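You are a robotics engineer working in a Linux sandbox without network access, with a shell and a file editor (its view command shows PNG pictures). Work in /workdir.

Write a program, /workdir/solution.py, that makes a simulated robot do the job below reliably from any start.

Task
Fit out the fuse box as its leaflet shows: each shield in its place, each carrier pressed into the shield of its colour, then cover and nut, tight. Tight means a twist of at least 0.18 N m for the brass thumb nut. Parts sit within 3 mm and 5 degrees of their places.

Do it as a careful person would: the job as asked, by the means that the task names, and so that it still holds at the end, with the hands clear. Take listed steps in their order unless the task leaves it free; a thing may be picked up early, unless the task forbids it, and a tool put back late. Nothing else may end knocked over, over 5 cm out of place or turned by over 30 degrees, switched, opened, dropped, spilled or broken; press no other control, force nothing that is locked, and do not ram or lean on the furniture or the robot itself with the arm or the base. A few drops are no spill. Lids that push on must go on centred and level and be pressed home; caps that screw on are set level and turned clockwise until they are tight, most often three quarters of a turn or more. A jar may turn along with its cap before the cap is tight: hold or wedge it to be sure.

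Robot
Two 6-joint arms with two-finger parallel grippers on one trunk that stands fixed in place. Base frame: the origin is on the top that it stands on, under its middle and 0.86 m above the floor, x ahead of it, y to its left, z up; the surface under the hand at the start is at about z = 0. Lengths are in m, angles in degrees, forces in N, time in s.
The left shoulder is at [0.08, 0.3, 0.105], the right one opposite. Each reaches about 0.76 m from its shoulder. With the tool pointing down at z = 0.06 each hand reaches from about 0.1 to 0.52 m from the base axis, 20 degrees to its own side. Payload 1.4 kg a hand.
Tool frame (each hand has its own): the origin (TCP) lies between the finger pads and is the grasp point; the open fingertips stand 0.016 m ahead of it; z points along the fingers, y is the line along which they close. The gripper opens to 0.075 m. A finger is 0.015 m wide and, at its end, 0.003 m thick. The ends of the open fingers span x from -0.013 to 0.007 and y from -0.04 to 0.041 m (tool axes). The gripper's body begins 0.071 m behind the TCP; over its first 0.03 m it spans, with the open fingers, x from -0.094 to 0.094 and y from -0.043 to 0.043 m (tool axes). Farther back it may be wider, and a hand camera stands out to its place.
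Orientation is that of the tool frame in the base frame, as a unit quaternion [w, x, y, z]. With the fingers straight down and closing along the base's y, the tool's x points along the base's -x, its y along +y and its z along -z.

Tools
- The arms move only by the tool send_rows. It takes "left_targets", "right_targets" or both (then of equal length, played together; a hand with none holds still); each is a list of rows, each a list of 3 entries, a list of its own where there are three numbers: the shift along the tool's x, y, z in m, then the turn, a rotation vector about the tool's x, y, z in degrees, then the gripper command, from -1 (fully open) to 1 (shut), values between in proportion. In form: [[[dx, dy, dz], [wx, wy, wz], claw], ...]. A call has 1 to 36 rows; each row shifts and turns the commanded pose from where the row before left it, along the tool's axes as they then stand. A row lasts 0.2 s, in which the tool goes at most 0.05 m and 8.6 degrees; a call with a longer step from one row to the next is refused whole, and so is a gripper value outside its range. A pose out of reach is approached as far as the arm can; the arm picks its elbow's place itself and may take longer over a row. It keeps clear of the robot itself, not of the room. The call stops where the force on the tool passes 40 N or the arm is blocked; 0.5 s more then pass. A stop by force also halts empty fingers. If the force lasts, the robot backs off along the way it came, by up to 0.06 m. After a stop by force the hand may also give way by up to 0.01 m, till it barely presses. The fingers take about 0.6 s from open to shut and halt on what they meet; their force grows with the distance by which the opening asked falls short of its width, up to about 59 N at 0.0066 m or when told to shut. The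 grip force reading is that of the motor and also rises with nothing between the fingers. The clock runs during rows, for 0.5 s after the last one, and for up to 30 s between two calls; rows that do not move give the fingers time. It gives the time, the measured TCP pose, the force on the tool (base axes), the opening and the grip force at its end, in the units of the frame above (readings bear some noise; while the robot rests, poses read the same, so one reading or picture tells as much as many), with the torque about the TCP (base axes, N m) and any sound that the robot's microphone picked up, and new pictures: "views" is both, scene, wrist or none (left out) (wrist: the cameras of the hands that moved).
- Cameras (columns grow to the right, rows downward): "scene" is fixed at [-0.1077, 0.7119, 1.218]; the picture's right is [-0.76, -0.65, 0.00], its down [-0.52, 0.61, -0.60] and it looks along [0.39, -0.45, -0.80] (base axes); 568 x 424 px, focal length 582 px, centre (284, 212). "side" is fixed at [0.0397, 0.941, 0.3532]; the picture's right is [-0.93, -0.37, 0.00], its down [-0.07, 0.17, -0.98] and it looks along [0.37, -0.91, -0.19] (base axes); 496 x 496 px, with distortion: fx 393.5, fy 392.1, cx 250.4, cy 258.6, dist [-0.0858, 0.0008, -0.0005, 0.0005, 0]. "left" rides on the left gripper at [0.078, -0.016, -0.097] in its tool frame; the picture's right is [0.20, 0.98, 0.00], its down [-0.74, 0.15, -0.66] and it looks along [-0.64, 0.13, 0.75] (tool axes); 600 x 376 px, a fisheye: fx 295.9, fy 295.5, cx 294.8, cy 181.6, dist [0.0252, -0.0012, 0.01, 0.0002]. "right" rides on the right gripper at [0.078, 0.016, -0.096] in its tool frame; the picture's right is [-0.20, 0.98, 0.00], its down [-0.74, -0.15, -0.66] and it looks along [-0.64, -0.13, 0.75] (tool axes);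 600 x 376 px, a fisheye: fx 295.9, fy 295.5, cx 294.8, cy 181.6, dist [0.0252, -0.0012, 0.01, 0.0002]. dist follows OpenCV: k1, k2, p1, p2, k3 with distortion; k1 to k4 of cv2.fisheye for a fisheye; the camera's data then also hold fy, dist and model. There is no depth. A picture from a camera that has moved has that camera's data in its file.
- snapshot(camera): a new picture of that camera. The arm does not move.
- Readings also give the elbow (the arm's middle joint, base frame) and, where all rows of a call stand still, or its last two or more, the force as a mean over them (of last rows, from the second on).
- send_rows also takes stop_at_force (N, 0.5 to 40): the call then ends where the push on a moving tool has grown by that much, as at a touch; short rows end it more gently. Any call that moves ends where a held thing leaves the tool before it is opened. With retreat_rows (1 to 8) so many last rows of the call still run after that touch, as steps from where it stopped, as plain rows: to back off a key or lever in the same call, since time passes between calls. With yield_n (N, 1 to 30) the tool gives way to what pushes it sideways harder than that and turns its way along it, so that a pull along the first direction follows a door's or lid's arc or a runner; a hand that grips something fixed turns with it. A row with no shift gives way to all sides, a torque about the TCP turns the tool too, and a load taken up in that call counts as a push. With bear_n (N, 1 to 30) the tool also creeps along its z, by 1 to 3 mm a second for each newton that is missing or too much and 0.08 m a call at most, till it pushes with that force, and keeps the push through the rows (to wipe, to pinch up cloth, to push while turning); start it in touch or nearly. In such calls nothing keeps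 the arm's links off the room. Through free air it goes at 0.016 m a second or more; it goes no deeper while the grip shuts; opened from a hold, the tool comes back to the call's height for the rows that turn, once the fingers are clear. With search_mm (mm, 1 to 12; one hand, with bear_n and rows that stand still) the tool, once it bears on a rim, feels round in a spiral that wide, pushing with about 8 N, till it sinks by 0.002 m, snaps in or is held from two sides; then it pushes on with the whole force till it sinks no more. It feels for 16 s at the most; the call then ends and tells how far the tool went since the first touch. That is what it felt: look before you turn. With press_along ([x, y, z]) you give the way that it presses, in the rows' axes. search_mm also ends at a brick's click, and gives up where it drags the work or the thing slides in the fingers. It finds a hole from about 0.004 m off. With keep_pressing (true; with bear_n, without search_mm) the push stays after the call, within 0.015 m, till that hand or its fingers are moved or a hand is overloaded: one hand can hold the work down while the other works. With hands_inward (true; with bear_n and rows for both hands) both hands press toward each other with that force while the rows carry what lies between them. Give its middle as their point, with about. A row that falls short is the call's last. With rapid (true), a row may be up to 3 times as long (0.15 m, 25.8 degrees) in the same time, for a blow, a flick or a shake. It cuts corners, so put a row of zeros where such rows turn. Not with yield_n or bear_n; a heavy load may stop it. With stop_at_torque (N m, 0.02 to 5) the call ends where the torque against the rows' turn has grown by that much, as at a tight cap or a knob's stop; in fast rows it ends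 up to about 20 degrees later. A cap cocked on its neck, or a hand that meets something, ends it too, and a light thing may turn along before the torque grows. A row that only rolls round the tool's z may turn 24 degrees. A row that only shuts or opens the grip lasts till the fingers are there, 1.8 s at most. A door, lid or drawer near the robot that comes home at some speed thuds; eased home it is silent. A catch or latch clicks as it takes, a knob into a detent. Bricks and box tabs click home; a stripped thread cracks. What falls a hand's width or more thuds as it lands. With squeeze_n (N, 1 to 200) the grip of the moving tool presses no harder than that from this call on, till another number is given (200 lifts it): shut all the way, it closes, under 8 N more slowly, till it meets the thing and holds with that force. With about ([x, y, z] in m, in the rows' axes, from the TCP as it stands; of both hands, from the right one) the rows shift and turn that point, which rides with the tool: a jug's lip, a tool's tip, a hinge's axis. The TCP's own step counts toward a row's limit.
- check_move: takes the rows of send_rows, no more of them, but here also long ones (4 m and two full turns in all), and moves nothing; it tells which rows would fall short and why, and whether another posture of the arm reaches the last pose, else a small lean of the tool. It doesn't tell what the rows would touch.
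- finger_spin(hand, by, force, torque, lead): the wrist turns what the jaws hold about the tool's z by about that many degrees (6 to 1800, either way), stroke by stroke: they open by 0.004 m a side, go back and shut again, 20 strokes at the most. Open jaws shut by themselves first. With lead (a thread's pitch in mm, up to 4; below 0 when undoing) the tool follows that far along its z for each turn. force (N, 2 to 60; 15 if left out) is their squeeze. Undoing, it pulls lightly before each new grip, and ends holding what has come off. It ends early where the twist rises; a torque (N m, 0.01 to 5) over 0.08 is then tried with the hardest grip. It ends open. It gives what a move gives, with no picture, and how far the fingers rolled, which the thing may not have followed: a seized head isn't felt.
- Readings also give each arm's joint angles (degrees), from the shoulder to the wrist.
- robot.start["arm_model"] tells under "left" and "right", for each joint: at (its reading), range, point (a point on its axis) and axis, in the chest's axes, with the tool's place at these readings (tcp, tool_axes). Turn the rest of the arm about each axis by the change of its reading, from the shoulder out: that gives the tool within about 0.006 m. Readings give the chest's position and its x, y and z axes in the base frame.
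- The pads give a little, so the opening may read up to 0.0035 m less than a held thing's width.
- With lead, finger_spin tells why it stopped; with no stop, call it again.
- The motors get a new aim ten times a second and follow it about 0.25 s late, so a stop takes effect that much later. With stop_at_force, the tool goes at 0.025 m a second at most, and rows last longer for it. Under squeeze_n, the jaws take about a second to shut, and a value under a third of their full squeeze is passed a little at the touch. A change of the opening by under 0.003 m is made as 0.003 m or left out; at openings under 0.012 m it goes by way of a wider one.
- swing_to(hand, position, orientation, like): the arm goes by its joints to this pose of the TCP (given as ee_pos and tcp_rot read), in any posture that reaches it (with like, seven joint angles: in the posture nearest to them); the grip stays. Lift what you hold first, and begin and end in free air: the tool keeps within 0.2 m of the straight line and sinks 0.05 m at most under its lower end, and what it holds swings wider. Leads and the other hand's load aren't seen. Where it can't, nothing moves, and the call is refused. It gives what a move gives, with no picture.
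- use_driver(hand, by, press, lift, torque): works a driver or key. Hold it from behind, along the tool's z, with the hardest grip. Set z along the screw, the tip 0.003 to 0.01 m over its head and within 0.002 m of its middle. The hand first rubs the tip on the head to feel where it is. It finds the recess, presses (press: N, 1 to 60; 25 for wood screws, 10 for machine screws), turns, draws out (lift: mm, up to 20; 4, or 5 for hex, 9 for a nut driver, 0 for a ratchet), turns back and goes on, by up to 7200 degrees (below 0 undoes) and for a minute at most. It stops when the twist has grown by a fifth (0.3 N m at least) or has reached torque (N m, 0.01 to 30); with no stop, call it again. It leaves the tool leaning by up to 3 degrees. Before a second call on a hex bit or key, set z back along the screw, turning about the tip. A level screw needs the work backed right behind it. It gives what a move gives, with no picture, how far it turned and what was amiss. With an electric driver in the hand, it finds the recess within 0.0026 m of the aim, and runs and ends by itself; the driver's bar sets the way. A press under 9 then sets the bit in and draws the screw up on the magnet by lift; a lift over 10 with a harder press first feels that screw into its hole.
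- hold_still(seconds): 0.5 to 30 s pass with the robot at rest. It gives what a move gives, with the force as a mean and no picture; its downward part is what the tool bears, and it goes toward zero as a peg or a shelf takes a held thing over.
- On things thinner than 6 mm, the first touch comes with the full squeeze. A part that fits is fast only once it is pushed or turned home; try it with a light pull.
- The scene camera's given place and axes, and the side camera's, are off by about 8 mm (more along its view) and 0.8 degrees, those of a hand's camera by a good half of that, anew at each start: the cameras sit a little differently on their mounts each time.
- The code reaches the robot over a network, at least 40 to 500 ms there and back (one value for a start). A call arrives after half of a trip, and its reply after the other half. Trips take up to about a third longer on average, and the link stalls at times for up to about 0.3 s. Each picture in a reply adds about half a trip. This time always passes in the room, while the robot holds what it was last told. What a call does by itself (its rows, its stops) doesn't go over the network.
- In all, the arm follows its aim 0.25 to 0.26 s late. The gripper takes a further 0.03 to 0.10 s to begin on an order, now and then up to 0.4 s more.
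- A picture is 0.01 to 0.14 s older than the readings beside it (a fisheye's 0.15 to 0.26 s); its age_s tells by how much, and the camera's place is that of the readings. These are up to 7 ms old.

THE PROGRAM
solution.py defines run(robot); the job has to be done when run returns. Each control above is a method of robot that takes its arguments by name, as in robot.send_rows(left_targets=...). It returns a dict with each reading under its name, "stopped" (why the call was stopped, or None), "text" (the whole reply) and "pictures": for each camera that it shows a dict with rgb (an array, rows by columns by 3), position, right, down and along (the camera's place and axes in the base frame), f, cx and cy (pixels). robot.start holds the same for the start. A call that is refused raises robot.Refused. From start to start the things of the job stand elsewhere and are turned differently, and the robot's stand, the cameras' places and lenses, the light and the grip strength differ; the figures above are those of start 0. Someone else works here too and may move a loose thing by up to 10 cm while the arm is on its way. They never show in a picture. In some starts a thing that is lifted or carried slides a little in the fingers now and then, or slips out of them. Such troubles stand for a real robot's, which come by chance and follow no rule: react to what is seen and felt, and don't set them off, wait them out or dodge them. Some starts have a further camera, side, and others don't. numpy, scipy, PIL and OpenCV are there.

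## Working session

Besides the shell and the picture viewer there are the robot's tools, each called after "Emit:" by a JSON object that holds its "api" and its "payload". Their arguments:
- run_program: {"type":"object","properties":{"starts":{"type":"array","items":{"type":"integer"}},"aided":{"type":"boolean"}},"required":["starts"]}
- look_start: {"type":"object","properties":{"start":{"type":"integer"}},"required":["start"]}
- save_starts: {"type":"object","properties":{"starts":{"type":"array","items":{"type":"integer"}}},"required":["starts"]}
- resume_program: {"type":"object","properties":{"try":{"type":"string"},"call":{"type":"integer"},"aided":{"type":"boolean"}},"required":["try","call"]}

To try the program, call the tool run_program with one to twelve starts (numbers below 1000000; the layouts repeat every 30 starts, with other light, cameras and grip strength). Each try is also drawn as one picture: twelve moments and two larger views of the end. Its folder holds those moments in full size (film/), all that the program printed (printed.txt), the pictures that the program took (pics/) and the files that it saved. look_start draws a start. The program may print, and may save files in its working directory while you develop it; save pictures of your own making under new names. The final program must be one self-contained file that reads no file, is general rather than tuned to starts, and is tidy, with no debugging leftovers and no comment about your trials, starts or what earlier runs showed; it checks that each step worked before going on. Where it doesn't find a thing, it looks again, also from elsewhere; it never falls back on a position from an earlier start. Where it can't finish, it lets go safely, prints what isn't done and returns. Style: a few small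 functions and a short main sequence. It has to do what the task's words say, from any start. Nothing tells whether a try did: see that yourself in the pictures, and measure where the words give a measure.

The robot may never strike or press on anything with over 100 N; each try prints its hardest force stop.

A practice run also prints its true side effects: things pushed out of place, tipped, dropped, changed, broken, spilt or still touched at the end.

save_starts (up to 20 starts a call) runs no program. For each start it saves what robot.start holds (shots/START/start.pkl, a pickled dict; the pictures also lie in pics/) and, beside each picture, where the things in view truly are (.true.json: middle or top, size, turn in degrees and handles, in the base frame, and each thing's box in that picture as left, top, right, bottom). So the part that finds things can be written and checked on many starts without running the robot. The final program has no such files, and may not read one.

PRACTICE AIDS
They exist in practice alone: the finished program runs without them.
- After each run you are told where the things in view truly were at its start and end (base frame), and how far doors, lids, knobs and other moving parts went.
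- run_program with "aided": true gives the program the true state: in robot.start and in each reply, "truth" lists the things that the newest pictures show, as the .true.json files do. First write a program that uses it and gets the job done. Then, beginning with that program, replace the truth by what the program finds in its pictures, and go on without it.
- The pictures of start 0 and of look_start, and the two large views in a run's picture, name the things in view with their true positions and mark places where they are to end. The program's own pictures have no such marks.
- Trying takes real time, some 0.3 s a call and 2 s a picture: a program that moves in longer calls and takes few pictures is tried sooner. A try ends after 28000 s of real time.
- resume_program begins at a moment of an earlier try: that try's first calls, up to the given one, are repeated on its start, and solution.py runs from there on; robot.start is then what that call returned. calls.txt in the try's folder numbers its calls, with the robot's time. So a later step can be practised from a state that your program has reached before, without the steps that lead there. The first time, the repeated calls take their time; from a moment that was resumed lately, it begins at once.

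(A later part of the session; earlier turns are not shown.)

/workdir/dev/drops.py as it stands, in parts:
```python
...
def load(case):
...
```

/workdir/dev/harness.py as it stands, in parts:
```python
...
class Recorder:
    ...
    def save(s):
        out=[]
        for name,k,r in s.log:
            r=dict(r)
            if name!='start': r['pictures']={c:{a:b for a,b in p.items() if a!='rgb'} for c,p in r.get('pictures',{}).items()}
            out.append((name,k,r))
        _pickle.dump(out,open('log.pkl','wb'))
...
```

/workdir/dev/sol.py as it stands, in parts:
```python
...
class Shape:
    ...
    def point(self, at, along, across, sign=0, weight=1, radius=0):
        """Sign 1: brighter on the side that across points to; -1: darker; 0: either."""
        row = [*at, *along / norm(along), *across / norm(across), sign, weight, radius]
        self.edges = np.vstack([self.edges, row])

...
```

View /workdir/runs/039_start1014/film.png

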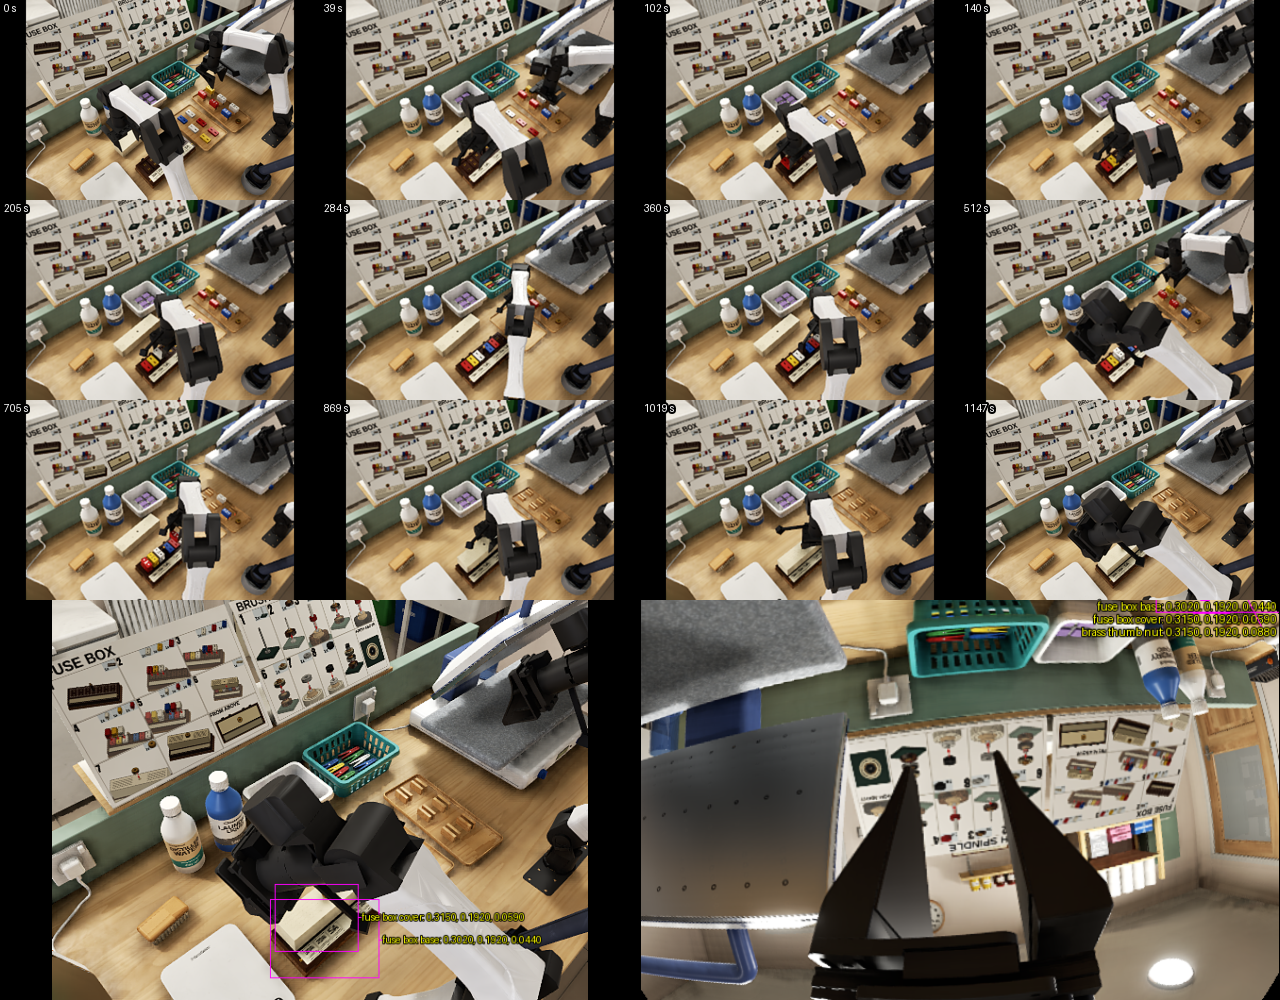

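```bash
cd /workdir; cat > dev/t70.py <<'E'
import glob,re
for d in sorted(glob.glob('runs/039_start*')):
    rows=[l.split() for l in open(d+'/calls.txt') if l[0].isdigit()]
    t=[float(r[1]) for r in rows]; n=[r[3] for r in rows]
    dur=[round(b-a,1) for a,b in zip(t,t[1:])]
    print(d[-4:], ' '.join(('%.1f'%x)+('s' if k=='swing_to' else '') for x,k in list(zip(dur,n[1:]))[-26:]))
E
python dev/t70.py; head -3 runs/039_start1014/calls.txt; cat runs/039_start1014/pics/782_left.json | head -c 900
```

```text
1012 8.0 1.7 2.5 0.8 0.9 1.4 8.0 1.7 2.5 0.8 0.9 1.4 7.4 1.3 0.9s 2.3 0.8 0.9 1.0 1.3 1.3 1.3 0.9s 1.5 0.8s 3.1
1013 1.6 8.3 1.3 2.8 1.1 1.0 1.7 8.3 1.5 2.7 1.1 1.1 1.7 7.5 1.5 1.1s 2.7 1.1 1.0 1.7 1.5 1.5 1.1s 1.7 1.0s 3.1
1014 1.2 7.8 1.0 2.4 0.7 0.8 1.2 7.9 1.1 2.4 0.7 0.8 1.2 8.3 1.2 0.7s 2.4 0.7 0.8 1.2 1.1 1.2 0.7s 1.4 0.7s 3.0
1015 1.4 7.9 1.3 2.5 1.0 0.8 1.4 8.0 1.2 2.5 0.9 0.8 1.4 7.3 1.1 0.9s 2.3 0.8 0.9 1.4 1.2 1.2 0.9s 1.4 0.9s 2.9
1016 7.8 1.2 2.4 0.8 0.8 1.3 7.9 1.1 2.5 0.7 0.8 0.9 1.1 7.2 1.2 0.8s 2.4 0.8 0.8 1.2 1.2 1.2 0.7s 1.4 0.8s 2.8
1017 8.1 1.3 2.7 0.9 1.0 1.1 1.4 8.1 1.3 2.6 1.0 0.9 1.6 7.4 1.4 0.9s 2.4 1.0 1.0 1.5 1.3 1.4 1.0s 1.6 1.0s 3.0
1018 1.5 8.1 1.4 2.6 1.1 0.9 1.6 8.1 1.4 2.6 1.0 1.0 1.6 7.4 1.4 1.1s 2.4 1.0 0.9 1.6 1.4 1.4 1.0s 1.6 1.0s 3.3
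1019 1.3 7.9 1.3 2.4 0.8 0.9 1.3 7.9 1.3 2.6 0.8 0.9 1.3 7.0 1.2 0.9s 2.2 0.9 0.8 1.3 1.2 1.3 0.8s 1.4 0.9s 2.6
1020 1.2 7.9 1.2 2.4 0.8 0.8 1.2 7.9 1.2 2.4 0.8 0.8 1.2 7.1 1.1 0.8s 2.2 0.8 0.8 1.2 1.2 1.4 0.7s 1.4 0.8s 3.0
1021 1.2 7.8 1.4 2.5 0.7 0.8 1.2 8.0 1.5 2.5 0.8 0.7 1.3 7.0 1.1 0.8s 2.2 0.7 0.8 1.2 1.1 1.2 0.7s 1.4 0.7s 2.8
1022 8.1 1.4 2.7 1.1 1.0 1.5 8.1 1.4 2.8 1.0 1.0 1.6 7.4 1.6 1.0s 2.6 1.0 1.0 1.3 1.8 1.4 1.4 1.0s 1.6 1.0s 3.0
1023 1.5 8.0 1.3 2.6 0.9 0.9 1.4 8.1 1.3 2.6 0.9 0.9 1.5 7.3 1.3 0.9s 2.4 0.9 0.9 1.5 1.3 1.3 0.9s 1.5 1.0s 2.9
1 1.8 s send_rows
2 2.5 s send_rows
3 4.5 s send_rows
{"position": [0.2714, 0.1235, 0.2035], "right": [-0.8578, 0.511, -0.0542], "down": [0.3624, 0.6764, 0.6413], "along": [0.3643, 0.5304, -0.7655], "f": 295.9, "cx": 294.8, "cy": 181.6, "fy": 295.5, "dist": [0.0252, -0.0012, 0.01, 0.0002], "model": "fisheye", "age_s": 0.201}
```

```bash
cd /workdir; for d in runs/038_* runs/035_* runs/034_*; do echo "== $d $(grep -c 'stroke [0-9]' $d/notes.txt)"; grep 'stroke [0-9]' $d/notes.txt | tail -3 | cut -c1-190; done
```

```text
== runs/038_start1000 13
[635]    stroke 0.5 0.32 [-0.5  0.5] False [-0.1, 0.1, 0.09] [-0.8 -1.   7. ] -45 None TRUE [ -0.2  -0.4   0.5 136.    0. ]
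[642]    stroke 0.1 0.32 [ 0.6 -0.5] True [-0.02, -0.12, -0.01] [-1.5  1.6 -1.2] -11 None TRUE [-0.2 -0.4  0.5 -9.   0. ]
[649]    stroke 0.1 0.32 [-0.6  0.3] True [0.05, 0.12, -0.17] [ 2.  -0.5  2.2] 132 None TRUE [ -0.2  -0.4   0.5 -12.    0. ]
== runs/038_start1003 13
[800]    stroke 0.5 0.32 [-0.3  0.2] False [-0.27, -0.15, 0.04] [0.4 0.7 2.1] -44 None TRUE [  0.3  -0.4   0.5 137.    0. ]
[806]    stroke 0.1 0.32 [-0.5  0.2] True [0.02, 0.19, -0.08] [ 0.4 -0.2  0.9] -13 None TRUE [  0.3  -0.4   0.5 -12.    0. ]
[813]    stroke 0.1 0.32 [0.6 0. ] True [0.22, 0.31, -0.2] [ 2.4 -2.1  1. ] 131 None TRUE [  0.3  -0.4   0.5 -13.    0. ]
== runs/038_start1011 13
[665]    stroke 0.5 0.32 [-0.3  0. ] False [-0.03, 0.06, 0.02] [0.  0.1 5.2] -44 None TRUE [ -0.5   0.7   0.5 135.    0. ]
[671]    stroke 0.1 0.32 [ 0.3 -0.6] True [0.06, 0.15, -0.03] [0.  0.7 0. ] -9 None TRUE [-0.5  0.7  0.5 -9.   0. ]
[678]    stroke 0.1 0.32 [ 0.2 -0.1] True [0.09, 0.05, -0.14] [ 1.6 -1.9  1.7] 132 None TRUE [ -0.5   0.7   0.5 -13.    0. ]
== runs/035_start239 13
[626]    stroke 0.5 0.32 [-0.5  0.2] False [-0.19, -0.25, 0.02] [-1.3 -0.9  0.9] -44 None TRUE [ -0.3  -0.4   0.5 137.    0. ]
[633]    stroke 0.1 0.32 [ 0.9 -0.3] True [-0.01, -0.01, -0.09] [ 0.1  0.9 -0.1] -11 None TRUE [ -0.3  -0.4   0.5 -10.    0. ]
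[641]    stroke 0.1 0.32 [-0.8  0. ] True [0.04, 0.18, -0.19] [2.3 0.4 2.5] 131 None TRUE [ -0.3  -0.4   0.5 -12.    0. ]
== runs/035_start240 13
[656]    stroke 0.5 0.32 [-0.4  0.3] False [0.17, 0.28, 0.06] [ 1.3 -2.6  8. ] -44 None TRUE [  0.8   0.6   0.5 136.    0. ]
[662]    stroke 0.1 0.32 [ 0.5 -0.2] True [0.0, 0.12, -0.03] [-0.5  1.4  0.2] -10 None TRUE [  0.8   0.6   0.5 -10.    0. ]
[669]    stroke 0.1 0.32 [-0.5  0.3] True [0.07, 0.09, -0.12] [ 2.  -0.8  1.9] 132 None TRUE [  0.8   0.6   0.5 -12.    0. ]
== runs/035_start241 13
[710]    stroke 0.5 0.32 [ 0.6 -0.2] False [0.2, 0.09, 0.04] [-1.8 -3.6 12.5] -44 None TRUE [ -0.6  -0.3   0.5 135.    0. ]
[716]    stroke 0.1 0.32 [-0.2  0.4] True [0.01, -0.04, -0.04] [-1.3  0.7 -0.1] -10 None TRUE [ -0.6  -0.3   0.5 -10.    0. ]
[724]    stroke 0.1 0.32 [ 0.6 -0.6] True [-0.03, 0.03, -0.12] [1.3 0.8 1.9] 131 None TRUE [  0.4  -0.4   0.5 -13.    0. ]
== runs/035_start242 13
[618]    stroke 0.5 0.32 [0.1 0.2] False [0.1, 0.28, 0.04] [ 1.2 -1.7  9.5] -45 None TRUE [  0.2   0.6   0.5 135.    0. ]
[624]    stroke 0.1 0.32 [-0.1  0. ] True [0.0, -0.19, -0.07] [-2.3  1.9  0.5] -10 None TRUE [  0.2   0.6   0.5 -10.    0. ]
[631]    stroke 0.1 0.32 [ 0.2 -0.4] True [0.19, 0.25, -0.19] [ 2.7 -0.2  1. ] 132 None TRUE [  0.2   0.6   0.5 -13.    0. ]
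== runs/035_start243 13
[676]    stroke 0.5 0.32 [-0.5 -0.1] False [0.21, 0.29, 0.04] [ 0.2 -2.2  4.5] -45 None TRUE [  0.5  -0.4   0.5 136.    0. ]
[682]    stroke 0.1 0.32 [ 0.4 -0.1] True [-0.09, -0.18, -0.09] [-1.5  2.6 -0.1] -12 None TRUE [  0.5  -0.4   0.5 -11.    0. ]
[689]    stroke 0.1 0.32 [0.2 0.1] True [-0.05, 0.07, -0.12] [0.7 0.6 2. ] 131 None TRUE [  0.5  -0.4   0.5 -14.    0. ]
== runs/035_start244 13
[676]    stroke 0.5 0.32 [ 0.4 -0.1] False [0.13, 0.29, 0.04] [ 1.4 -2.6  6.6] -45 None TRUE [  0.3  -0.4   0.5 137.    0. ]
[682]    stroke 0.1 0.32 [ 0.1 -0.2] True [0.09, 0.22, -0.06] [-0.2  1.5 -0.5] -11 None TRUE [  0.3  -0.4   0.5 -10.    0. ]
[690]    stroke 0.1 0.32 [-0.8  0.8] True [0.15, 0.13, -0.23] [ 2.5 -1.1  2.1] 132 None TRUE [  0.3  -0.4   0.5 -12.    0. ]
== runs/035_start245 13
[641]    stroke 0.5 0.32 [ 0.4 -0.4] False [-0.22, 0.05, -0.01] [-1.4  0.1  4. ] -45 None TRUE [ -0.2   0.6   0.5 137.    0. ]
[647]    stroke 0.1 0.32 [-0.1 -0.1] True [-0.04, -0.07, -0.1] [-1.   2.5  0.6] -16 None TRUE [ -0.2   0.6   0.5 -14.    0. ]
[654]    stroke 0.1 0.32 [-0.5  0.2] True [0.03, 0.07, -0.14] [ 2.2 -0.2  1.8] 128 None TRUE [ -0.2   0.6   0.5 -16.    0. ]
== runs/035_start246 13
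[640]    stroke 0.5 0.32 [ 0.3 -0.2] False [-0.02, 0.23, 0.04] [ 1.3 -2.7 12. ] -45 None TRUE [  0.7   0.6   0.5 136.    0. ]
[646]    stroke 0.1 0.32 [-0.  -0.1] True [-0.09, -0.08, 0.02] [-1.4  1.1 -0.4] -10 None TRUE [ 0.7  0.6  0.5 -9.   0. ]
[653]    stroke 0.1 0.32 [-0.1  0. ] True [0.04, 0.19, -0.15] [ 2.3 -1.3  1.7] 132 None TRUE [  0.7   0.6   0.5 -12.    0. ]
== runs/035_start247 13
[627]    stroke 0.5 0.32 [-0.1 -0.4] False [-0.16, -0.13, 0.05] [-1.  -0.2  4. ] -44 None TRUE [  0.5  -0.4   0.5 136.    0. ]
[634]    stroke 0.1 0.32 [-0.7  0.4] True [-0.06, -0.18, -0.09] [-1.4  1.9  0.5] -10 None TRUE [  0.5  -0.4   0.5 -10.    0. ]
[642]    stroke 0.1 0.32 [ 0.6 -0.4] True [0.02, 0.06, -0.18] [ 1.  -0.5  1.4] 131 None TRUE [  0.5  -0.4   0.5 -13.    0. ]
== runs/035_start248 13
[669]    stroke 0.5 0.32 [0.  0.1] False [-0.2, -0.13, 0.03] [-1.3 -0.2  4.7] -45 None TRUE [  0.2   0.7   0.5 135.    0. ]
[675]    stroke 0.1 0.32 [ 0.3 -0.4] True [0.01, -0.01, -0.1] [-0.5  0.9 -0.1] -12 None TRUE [  0.2   0.7   0.5 -11.    0. ]
[683]    stroke 0.1 0.32 [-1.   0.8] True [0.08, 0.13, -0.18] [1.6 0.  2.5] 130 None TRUE [  0.2   0.7   0.5 -14.    0. ]
== runs/035_start249 13
[700]    stroke 0.5 0.32 [0.1 0.1] False [0.15, 0.27, 0.04] [ 2.2 -2.3  7.1] -45 None TRUE [ -0.    0.7   0.5 137.    0. ]
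[706]    stroke 0.1 0.32 [ 0.  -0.1] True [-0.01, 0.12, -0.05] [-0.5  0.6 -0.1] -15 None TRUE [ -0.    0.7   0.5 -13.    0. ]
[713]    stroke 0.1 0.32 [-0.  -0.1] True [0.09, 0.15, -0.15] [ 2.4 -0.1  1.7] 129 None TRUE [ -0.    0.7   0.5 -15.    0. ]
== runs/035_start250 13
[619]    stroke 0.5 0.32 [-1.   0.8] False [-0.29, -0.13, 0.02] [-3.  -0.5  9.2] -44 None TRUE [ -0.2  -0.4   0.5 137.    0. ]
[625]    stroke 0.1 0.32 [-0.3 -0.1] True [0.11, 0.05, -0.03] [0.  1.1 0.3] -12 None TRUE [ -0.2   0.6   0.5 -10.    0. ]
[632]    stroke 0.1 0.32 [-0.1  0.1] True [0.14, 0.25, -0.25] [ 2.4 -0.7  2.5] 131 None TRUE [ -0.2   0.6   0.5 -13.    0. ]
== runs/034_start227 15
[703]    stroke 0.0 0.32 [ 1.5 -0.2] False [0.01, -0.16, 0.24] [2.8 3.6 0.3] -43 None TRUE [ 0.7  0.6  0.5 -6.   0. ]
[737]    stroke 0.0 0.32 [-0.1  0.2] True [0.05, -0.01, -0.02] [ 1.5 -0.5  1.7] 127 None TRUE [ -0.    0.6   0.5 -15.    0. ]
[744]    stroke 0.0 0.29 [ 0.1 -0.2] True [0.02, 0.13, -0.2] [ 2.1 -0.4  2.4] 129 None TRUE [ -0.    0.6   0.5 -16.    0. ]
== runs/034_start228 0
== runs/034_start229 13
[685]    stroke 0.5 0.32 [0.  0.1] False [-0.1, -0.09, 0.06] [ 1.5 -1.8  0.7] -44 None TRUE [ -0.6  -0.3   0.5 138.    0. ]
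[691]    stroke 0.1 0.32 [ 0.4 -0.3] True [-0.04, -0.02, -0.05] [-0.5  1.7 -0.4] -11 None TRUE [-0.6 -0.3  0.5 -9.   0. ]
[698]    stroke 0.1 0.32 [ 0.1 -0.2] True [0.14, 0.18, -0.21] [ 1.6 -0.1  2.3] 132 None TRUE [ -0.6  -0.3   0.5 -11.    0. ]
== runs/034_start230 14
[816]    stroke 0.3 0.32 [-0.3 -0.1] False [-0.26, -0.36, 0.0] [0.5 1.7 0.7] -13 None TRUE [ -0.    0.1   0.5 115.    0. ]
[822]    stroke 0.0 0.32 [-0.4  0.1] True [-0.11, -0.14, -0.06] [-0.6  1.7 -0.5] 10 None TRUE [ -0.    0.1   0.5 -10.    0. ]
[829]    stroke 0.0 0.29 [0.4 0.3] True [-0.05, 0.14, -0.17] [ 0.9 -1.5  3.2] 133 None TRUE [ -0.    0.1   0.5 -12.    0. ]
== runs/034_start231 13
[694]    stroke 0.5 0.32 [-0.1 -0.1] False [-0.02, 0.03, 0.05] [ 0.9 -1.1  1.3] -45 None TRUE [  0.5  -0.1   0.5 135.    0. ]
[700]    stroke 0.1 0.32 [-0.4 -0.1] True [0.04, 0.09, -0.05] [0.5 1.1 0.1] -9 None TRUE [ 0.3  0.9  0.5 -9.   0. ]
[708]    stroke 0.1 0.32 [-0.7  0. ] True [0.26, 0.19, -0.16] [ 2.9 -1.2  2. ] 132 None TRUE [  0.3   0.9   0.5 -12.    0. ]
== runs/034_start232 0
== runs/034_start233 15
[655]    stroke 0.0 0.32 [0.  1.8] True [0.09, 0.04, -0.08] [ 1.7 -1.5  0.8] 122 None TRUE [-0.  -0.1  0.5 -9.   0. ]
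[691]    stroke 0.0 0.32 [-0.1  0.2] True [0.07, 0.16, -0.13] [ 2.1 -0.1  1.5] 132 None TRUE [ -0.   -0.1   0.5 -12.    0. ]
[698]    stroke 0.0 0.29 [-0.7 -0.1] True [0.1, 0.1, -0.11] [ 2.9 -1.   2.2] 131 None TRUE [ -0.   -0.1   0.5 -13.    0. ]
== runs/034_start234 13
[654]    stroke 0.5 0.32 [-0.1 -0.3] False [-0.34, -0.22, 0.04] [ 0.  -0.2  2.2] -44 None TRUE [  0.2  -0.4   0.5 138.    0. ]
[660]    stroke 0.1 0.32 [0.4 0.1] True [0.02, 0.08, -0.01] [ 0.2  0.1 -0.4] -16 None TRUE [  0.2  -0.4   0.5 -14.    0. ]
[667]    stroke 0.1 0.32 [-0.2 -0.1] True [-0.04, -0.09, -0.16] [0.9 0.3 2.8] 129 None TRUE [  0.2  -0.4   0.5 -15.    0. ]
== runs/034_start235 13
[662]    stroke 0.5 0.32 [0.2 0.1] False [-0.06, 0.09, 0.06] [-0.6 -1.3  3.9] -45 None TRUE [-0.1 -0.4  0.5 94.   0. ]
[668]    stroke 0.2 0.32 [-0.2  0. ] True [0.01, 0.03, -0.05] [ 1.7 -0.4  1.2] 30 None TRUE [ -0.1  -0.4   0.5 -10.    0. ]
[676]    stroke 0.2 0.32 [-0.8  0.7] True [-0.17, -0.18, 0.02] [ 0.4  0.7 -0.2] 130 None TRUE [ -0.1  -0.4   0.5 -17.    0. ]
== runs/034_start236 13
[678]    stroke 0.5 0.32 [ 0.1 -0.2] False [0.03, 0.09, 0.04] [ 0.5 -1.4  0.7] -45 None TRUE [   0.    -0.4    0.5 -153.     0. ]
[684]    stroke 0.0 0.32 [0.  0.1] True [0.06, -0.08, -0.02] [-0.8  0.2 -0.8] -31 None TRUE [ 0.  -0.4  0.5 41.   0. ]
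[691]    stroke 0.0 0.32 [-0.3 -0.2] True [0.15, 0.15, -0.14] [ 2.8 -0.6  1.4] 132 None TRUE [ 0.  -0.4  0.5 37.   0. ]
== runs/034_start237 13
[668]    stroke 0.5 0.32 [-0.5  0.1] False [0.09, 0.21, 0.05] [ 1.2 -0.8  4.8] -45 None TRUE [ -0.5   0.6   0.5 149.    0. ]
[674]    stroke 0.1 0.32 [0.4 0.2] True [-0.06, -0.1, -0.04] [-1.3  1.7 -2.8] -15 None TRUE [-0.5  0.6  0.5 -1.   0. ]
[682]    stroke 0.1 0.32 [ 0.4 -0.7] True [-0.01, 0.05, -0.07] [ 2.4 -0.2  2.3] 133 None TRUE [-0.5  0.6  0.5 -7.   0. ]
== runs/034_start238 13
[651]    stroke 0.5 0.32 [-0.2 -0.1] False [-0.26, -0.01, 0.02] [-0.1 -0.1  5.1] -45 None TRUE [ -0.6  -0.4   0.5 135.    0. ]
[657]    stroke 0.0 0.32 [0.3 0.1] True [0.09, -0.02, 0.03] [-0.4 -0.1  1. ] -44 None TRUE [ -0.6  -0.4   0.5 -43.    0. ]
[664]    stroke 0.0 0.32 [ 0.1 -0. ] True [-0.1, -0.06, -0.1] [1.1 0.6 1.7] 129 None TRUE [ -0.6  -0.4   0.5 -50.    0. ]
```

```bash
cd /workdir; cat > dev/t71.py <<'E'
import glob,json,numpy as np,cv2,os
from PIL import Image,ImageDraw
base={1012:(.246,.143),1013:(.223,.192),1014:(.302,.192),1015:(.284,.197),1016:(.25,.19),1017:(.266,.193),1018:(.263,.179),1019:(.234,.24),1020:(.234,.183),1021:(.23,.192),1022:(.272,.186),1023:(.237,.237)}
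tiles=[]
for s,(x,y) in base.items():
    fs=sorted(glob.glob(f'runs/039_start{s}/pics/*_left.json'),key=lambda f:int(os.path.basename(f).split('_')[0]))
    # the look over the whole base before the cover: camera high, picture's right along the ways
    c=[]
    for f in fs[len(fs)//2:]:
        j=json.load(open(f));p=j['position']
        if p[2]>0.2 and abs(j['right'][0])>0.8 and abs(p[0]-x)<0.06 and abs(p[1]-y)<0.12: c.append((f,p))
    print(s,[(os.path.basename(f)[:3],p[2]) for f,p in c][:6], len(fs))
E
python dev/t71.py; ls runs/021* runs/020* -d; cat runs/021*/notes.txt | tail -40 | cut -c1-200
```

```text
1012 [('337', 0.208), ('388', 0.2096), ('439', 0.2087), ('450', 0.2119), ('453', 0.2003), ('489', 0.2076)] 89
1013 [('354', 0.2084), ('405', 0.2107), ('417', 0.2127), ('420', 0.2026), ('455', 0.2083), ('467', 0.2147)] 87
1014 [('297', 0.2054), ('305', 0.207), ('373', 0.2019), ('433', 0.2001), ('483', 0.2009), ('494', 0.2074)] 95
1015 [('338', 0.2002), ('388', 0.2004), ('400', 0.2046), ('439', 0.2007), ('450', 0.2047), ('488', 0.2091)] 91
1016 [('337', 0.2089), ('387', 0.2099), ('399', 0.2129), ('402', 0.2031), ('438', 0.2098), ('449', 0.2134)] 87
1017 [('354', 0.2089), ('405', 0.2084), ('417', 0.2116), ('420', 0.2037), ('456', 0.2082), ('467', 0.2118)] 87
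1018 [('309', 0.2004), ('370', 0.2009), ('421', 0.2004), ('432', 0.2044), ('443', 0.2058), ('481', 0.2005)] 95
1019 [('338', 0.2001), ('389', 0.2005), ('400', 0.2044), ('439', 0.2004), ('450', 0.2026), ('488', 0.2119)] 87
1020 [('336', 0.2095), ('429', 0.2082), ('440', 0.2163), ('443', 0.2034), ('479', 0.2088), ('490', 0.2143)] 91
1021 [('379', 0.2048), ('440', 0.2056), ('451', 0.21), ('490', 0.2049), ('501', 0.2085), ('504', 0.2076)] 87
1022 [('338', 0.2104), ('389', 0.2105), ('400', 0.2146), ('403', 0.2036), ('439', 0.2107), ('451', 0.2156)] 87
1023 [('348', 0.2008), ('409', 0.2013), ('421', 0.2048), ('460', 0.2008), ('471', 0.2053), ('508', 0.2117)] 91
runs/020_start0
runs/021_start0
[27] stroke4 896.5 w 24.1 F [0.6 0.5 1.4] M [-0.1, 0.0, 0.04] [  2.5  -0.7   6.2   0.2  -0.2 -44.5] None  [([0.234, 0.183, 0.044], -91.0, 0, 0.0), ([0.248, 0.182, 0.091], 45.0, 0, 0.084)]
[29]   back 903.3 w 36.2 F [ 0.7 -0.1  0.4] M [0.0, 0.0, 0.0] [  0.1   0.7   6.1   0.1  -0.3 134.5] None  [([0.234, 0.183, 0.044], -91.0, 0, 0.0), ([0.248, 0.182, 0.091], 44.0, 0, 0.084)]
[30]       gap [-0.1 -0.  -0.3]
[32] stroke5 911.9 w 24.5 F [ 2.2 -1.9  1.6] M [0.11, 0.2, 0.06] [  1.9   0.1   6.6   0.4  -0.4 -45. ] None  [([0.234, 0.183, 0.044], -91.0, 0, 0.0), ([0.248, 0.182, 0.091], -136.0, 0, 0.084)]
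[34]   back 919.0 w 36.4 F [ 0.  -0.3  0.2] M [0.0, 0.02, 0.01] [ -0.2  -0.5   4.9  -0.1  -0.1 134.6] None  [([0.234, 0.183, 0.044], -91.0, 0, 0.0), ([0.248, 0.182, 0.091], -136.0, 0, 0.084)]
[35]       gap [ 0.5 -0.2  1. ]
[37] stroke6 927.5 w 24.1 F [ 0.7 -0.8  5.8] M [-0.13, 0.0, 0.03] [  2.1  -0.4   5.8   0.2  -0.4 -44.6] None  [([0.234, 0.183, 0.044], -91.0, 0, 0.0), ([0.248, 0.182, 0.09], 44.0, 0, 0.083)]
[39]   back 934.3 w 36.2 F [ 0.7 -1.   0.3] M [-0.02, -0.04, -0.03] [ -1.3   0.3   5.5  -0.   -0.4 134.4] None  [([0.234, 0.183, 0.044], -91.0, 0, 0.0), ([0.248, 0.182, 0.09], 44.0, 0, 0.083)]
[40]       gap [ 0.4 -0.1  0.3]
[42] stroke7 942.8 w 24.1 F [ 0.1 -0.8  1.8] M [-0.12, -0.03, 0.03] [  2.1  -0.5   5.2   0.2  -0.5 -44.9] None  [([0.234, 0.183, 0.044], -91.0, 0, 0.0), ([0.248, 0.182, 0.09], -136.0, 0, 0.083)]
[44]   back 949.4 w 36.2 F [1.5 0.  1.4] M [-0.01, 0.03, -0.05] [  0.7   0.1   5.    0.2  -0.2 134.3] None  [([0.234, 0.183, 0.044], -91.0, 0, 0.0), ([0.248, 0.182, 0.09], -136.0, 0, 0.083)]
[45]       gap [ 0.2 -0.7  0.2]
[47] stroke8 958.1 w 24.1 F [ 1.8 -1.5 -0.6] M [-0.12, -0.06, 0.06] [  2.2  -0.5   5.    0.3  -0.3 -44.8] None  [([0.234, 0.183, 0.044], -91.0, 0, 0.0), ([0.248, 0.183, 0.089], 44.0, 0, 0.082)]
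[49]   back 964.8 w 36.2 F [ 0.  -0.9 -1.7] M [-0.02, 0.01, -0.01] [ -0.9   1.3   4.5   0.1  -0.3 134.2] None  [([0.234, 0.183, 0.044], -91.0, 0, 0.0), ([0.248, 0.183, 0.089], 44.0, 0, 0.082)]
[50]       gap [-0.1  0.1  0.8]
[52] stroke9 973.3 w 24.1 F [ 0.4 -0.7  1.1] M [-0.09, 0.12, 0.03] [  2.1  -0.7   4.3   0.6  -0.2 -45.2] None  [([0.234, 0.183, 0.044], -91.0, 0, 0.0), ([0.248, 0.183, 0.089], -136.0, 0, 0.082)]
[54]   back 980.2 w 36.2 F [ 2.  -0.5  0. ] M [0.0, -0.01, 0.01] [  0.9   0.1   4.   -0.   -0.2 134.4] None  [([0.234, 0.183, 0.044], -91.0, 0, 0.0), ([0.248, 0.183, 0.089], -136.0, 0, 0.082)]
[55]       gap [ 0.2 -0.2  0.7]
[57] stroke10 988.7 w 24.1 F [ 1.1 -0.8 -2.7] M [-0.08, 0.06, 0.04] [  2.1  -0.4   4.2   0.4  -0.4 -44.9] None  [([0.234, 0.183, 0.044], -91.0, 0, 0.0), ([0.248, 0.183, 0.088], 44.0, 0, 0.081)]
[59]   back 995.5 w 36.2 F [ 0.2 -0.2  0.2] M [-0.01, -0.02, -0.01] [ -0.4   0.7   4.    0.2  -0.4 134.6] None  [([0.234, 0.183, 0.044], -91.0, 0, 0.0), ([0.248, 0.183, 0.088], 44.0, 0, 0.081)]
[60]       gap [0.  0.2 0.9]
[62] STOPPED left stopped in row 21 (left hand): the torque grew by the amount asked; the commanded pose is now the measured one 24.1
[62] stroke11 1003.6 w 24.1 F [-0.4  0.7 -2.3] M [0.02, 0.07, -0.05] [ 2.3  0.5  3.9  0.5 -0.3 -6.5] None stopped in row 21 (left hand): the torque grew by the amount asked; th [([0.234, 0.183, 0.044]
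[62] state down after call 62
[66]       gap [-0.  -0.7  0.3]
[68] STOPPED left stopped in row 19 (left hand): the torque grew by the amount asked; the commanded pose is now the measured one 24.1
[68] final 20 0.2 1016.8 w 24.1 F [ 0.  -0.6  0.4] M [-0.04, 0.09, 0.03] [ 2.6  0.5  5.5 -0.1 -0.4 26.8] None stopped in row 19 (left hand): the torque grew by the amount asked; th [([0.234, 0.183, 0.
[72]       gap [ 0.4 -0.4  0.1]
[74] final 20 0.3 1032.0 w 24.8 F [ 1.4  0.4 -0.9] M [-0.06, 0.08, 0.04] [ 0.8 -0.1  5.2  0.2 -0.2  0.6] None  [([0.234, 0.183, 0.044], -91.0, 0, 0.0), ([0.248, 0.183, 0.088], -100.0, 0, 0.081)]
[78]       gap [-0.5  0.6 -0.1]
[80] final 20 0.5 1047.3 w 24.8 F [ 0.1 -0.9  1.7] M [0.02, -0.06, 0.11] [ 0.7  0.3  4.9  0.1 -0.4  1. ] None  [([0.234, 0.183, 0.044], -91.0, 0, 0.0), ([0.248, 0.183, 0.088], -100.0, 0, 0.081)]
[84]       gap [-0.6  0.4  0.5]
[86] STOPPED left stopped in row 10 (left hand): the torque grew by the amount asked; the commanded pose is now the measured one 24.1
[86] final 50 0.5 1059.2 w 24.1 F [ 1.5 -0.4  2.4] M [-0.09, 0.2, 0.05] [ 1.9  0.1  4.8  0.4  0.  46.7] None stopped in row 10 (left hand): the torque grew by the amount asked; th [([0.234, 0.183, 0.0
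[90]       gap [-0.2  0.2 -0.2]
[92] final 50 0.8 1074.5 w 24.3 F [1.4 0.  1.5] M [-0.09, -0.02, 0.53] [ 1.7 -0.1  5.3  0.3 -0.3  3.6] None  [([0.234, 0.183, 0.044], -91.0, 0, 0.0), ([0.248, 0.183, 0.088], -117.0, 0, 0.081)]
[96]       gap [ 0.4 -0.3  0.2]
[98] final 59 1.2 1088.8 w 23.6 F [ 0.7 -2.7  3.5] M [-0.03, 0.05, 0.28] [ 2.4  0.2  5.2  0.4 -0.8  2.1] None  [([0.234, 0.183, 0.044], -92.0, 0, 0.0), ([0.248, 0.182, 0.088], -125.0, 0, 0.081)]
[102]       gap [-0.2  0.7 -0.1]
[104] final 59 2.0 1102.4 w 23.8 F [ 0.4 -2.   2.3] M [0.06, -0.09, 0.23] [ 1.8  0.5  5.1  0.  -0.5  1.7] None  [([0.234, 0.183, 0.044], -92.0, 0, 0.0), ([0.248, 0.183, 0.088], -127.0, 0, 0.081)]
```

```bash
cd /workdir; cat > dev/t71.py <<'E'
import glob,json,numpy as np,cv2,os
from PIL import Image,ImageDraw
base={1012:(.246,.143),1013:(.223,.192),1014:(.302,.192),1015:(.284,.197),1016:(.25,.19),1017:(.266,.193),1018:(.263,.179),1019:(.234,.24),1020:(.234,.183),1021:(.23,.192),1022:(.272,.186),1023:(.237,.237)}
tiles=[]
for s,(x,y) in base.items():
    fs=sorted(glob.glob(f'runs/039_start{s}/pics/*_left.json'),key=lambda f:int(os.path.basename(f).split('_')[0]))
    J=[json.load(open(f)) for f in fs]
    # first picture over the cover's start place in the second half; the one before it is the look over the base
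    k=next(i for i in range(len(fs)//2,len(fs)) if J[i]['position'][0]>x+0.11 and J[i]['position'][1]>0 and J[i]['position'][2]<0.19 and int(os.path.basename(fs[i])[:3])>480)
    f=fs[k-1]; im=Image.open(f[:-5]+'.png').convert('RGB').resize((480,301)); ImageDraw.Draw(im).text((4,4),f'{s} {os.path.basename(f)}',fill=(0,255,0)); tiles.append(im)
W=Image.new('RGB',(480*3,301*4))
for i,t in enumerate(tiles): W.paste(t,(480*(i%3),301*(i//3)))
W.save('dev/t.png')
E
python dev/t71.py
```

```text
Traceback (most recent call last):
  File "/workdir/dev/t71.py", line 9, in <module>
    k=next(i for i in range(len(fs)//2,len(fs)) if J[i]['position'][0]>x+0.11 and J[i]['position'][1]>0 and J[i]['position'][2]<0.19 and int(os.path.basename(fs[i])[:3])>480)
StopIteration
```

View /workdir/dev/t.png

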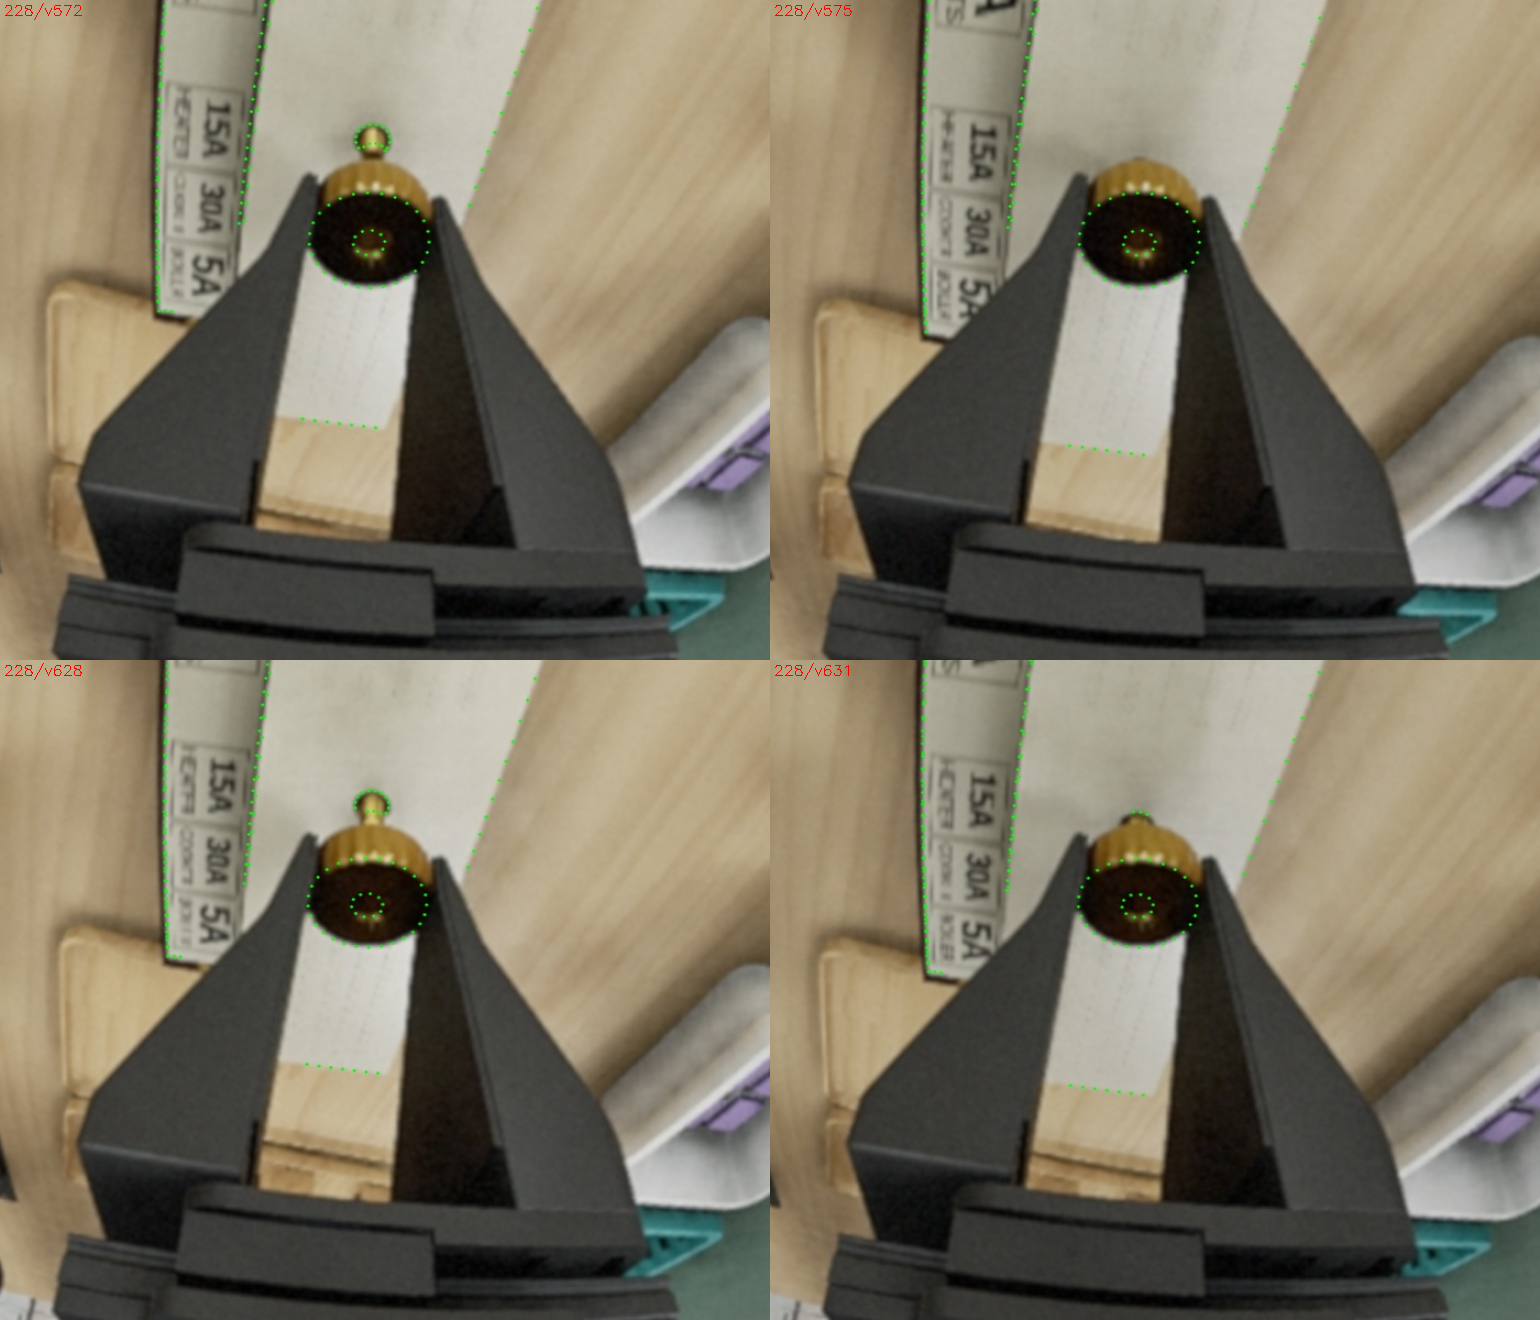

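```bash
cd /workdir; rm dev/t.png; cat > dev/t71.py <<'E'
import glob,json,numpy as np,os
from PIL import Image,ImageDraw
tiles=[]
for s in range(1012,1024):
    fs=sorted(glob.glob(f'runs/039_start{s}/pics/*_left.json'),key=lambda f:int(os.path.basename(f).split('_')[0]))
    J=[json.load(open(f)) for f in fs]
    # look over the base: the first late picture with the camera high and looking along -y
    ks=[i for i in range(len(fs)) if int(os.path.basename(fs[i])[:3])>470 and J[i]['position'][2]>0.205 and J[i]['position'][1]>0.17]
    hi=[(os.path.basename(fs[i])[:3],np.round(J[i]['position'],2).tolist()) for i in range(len(fs)) if 480<int(os.path.basename(fs[i])[:3])<600]
    if s in (1012,1019): print(s,hi)
E
python dev/t71.py
```

```text
1012 [('489', [0.24, 0.13, 0.21]), ('492', [0.24, 0.13, 0.2]), ('500', [0.25, 0.2, 0.21]), ('503', [0.25, 0.2, 0.2]), ('538', [0.25, 0.13, 0.22]), ('541', [0.25, 0.13, 0.21]), ('551', [0.25, 0.22, 0.22]), ('553', [0.46, 0.22, 0.17]), ('556', [0.46, 0.22, 0.16]), ('564', [0.25, 0.23, 0.23]), ('568', [0.25, 0.22, 0.22]), ('583', [0.25, 0.23, 0.2])]
1019 [('488', [0.23, 0.23, 0.21]), ('491', [0.23, 0.23, 0.2]), ('502', [0.23, 0.32, 0.21]), ('504', [0.4, 0.34, 0.17]), ('507', [0.4, 0.34, 0.16]), ('515', [0.23, 0.32, 0.22]), ('518', [0.23, 0.32, 0.21]), ('534', [0.23, 0.32, 0.19]), ('560', [0.19, 0.12, 0.15]), ('563', [0.19, 0.12, 0.13]), ('571', [0.23, 0.32, 0.22]), ('574', [0.23, 0.32, 0.21]), ('590', [0.28, 0.31, 0.19]), ('593', [0.21, 0.31, 0.2]), ('597', [0.16, 0.24, 0.2])]
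```

```bash
cd /workdir; cat > dev/t71.py <<'E'
import glob,json,numpy as np,os
from PIL import Image,ImageDraw
tiles=[]
for s in range(1012,1024):
    fs=sorted(glob.glob(f'runs/039_start{s}/pics/*_left.json'),key=lambda f:int(os.path.basename(f).split('_')[0]))
    P=np.array([json.load(open(f))['position'] for f in fs])
    k=next(i for i in range(len(fs)) if int(os.path.basename(fs[i])[:3])>470 and P[i,2]<0.185 and P[i,1]>0.18 and P[i,0]>0.36)
    f=fs[k-1]; im=Image.open(f[:-5]+'.png').convert('RGB').crop((130,0,490,280)); im=im.point(lambda v:255*(v/255)**0.8)
    ImageDraw.Draw(im).text((4,4),f'{s} {os.path.basename(f)}',fill=(0,255,0)); tiles.append(im)
W=Image.new('RGB',(360*4,280*3))
for i,t in enumerate(tiles): W.paste(t,(360*(i%4),280*(i//4)))
W.save('dev/before_cover.png')
E
python dev/t71.py && echo written
```

```text
written
```

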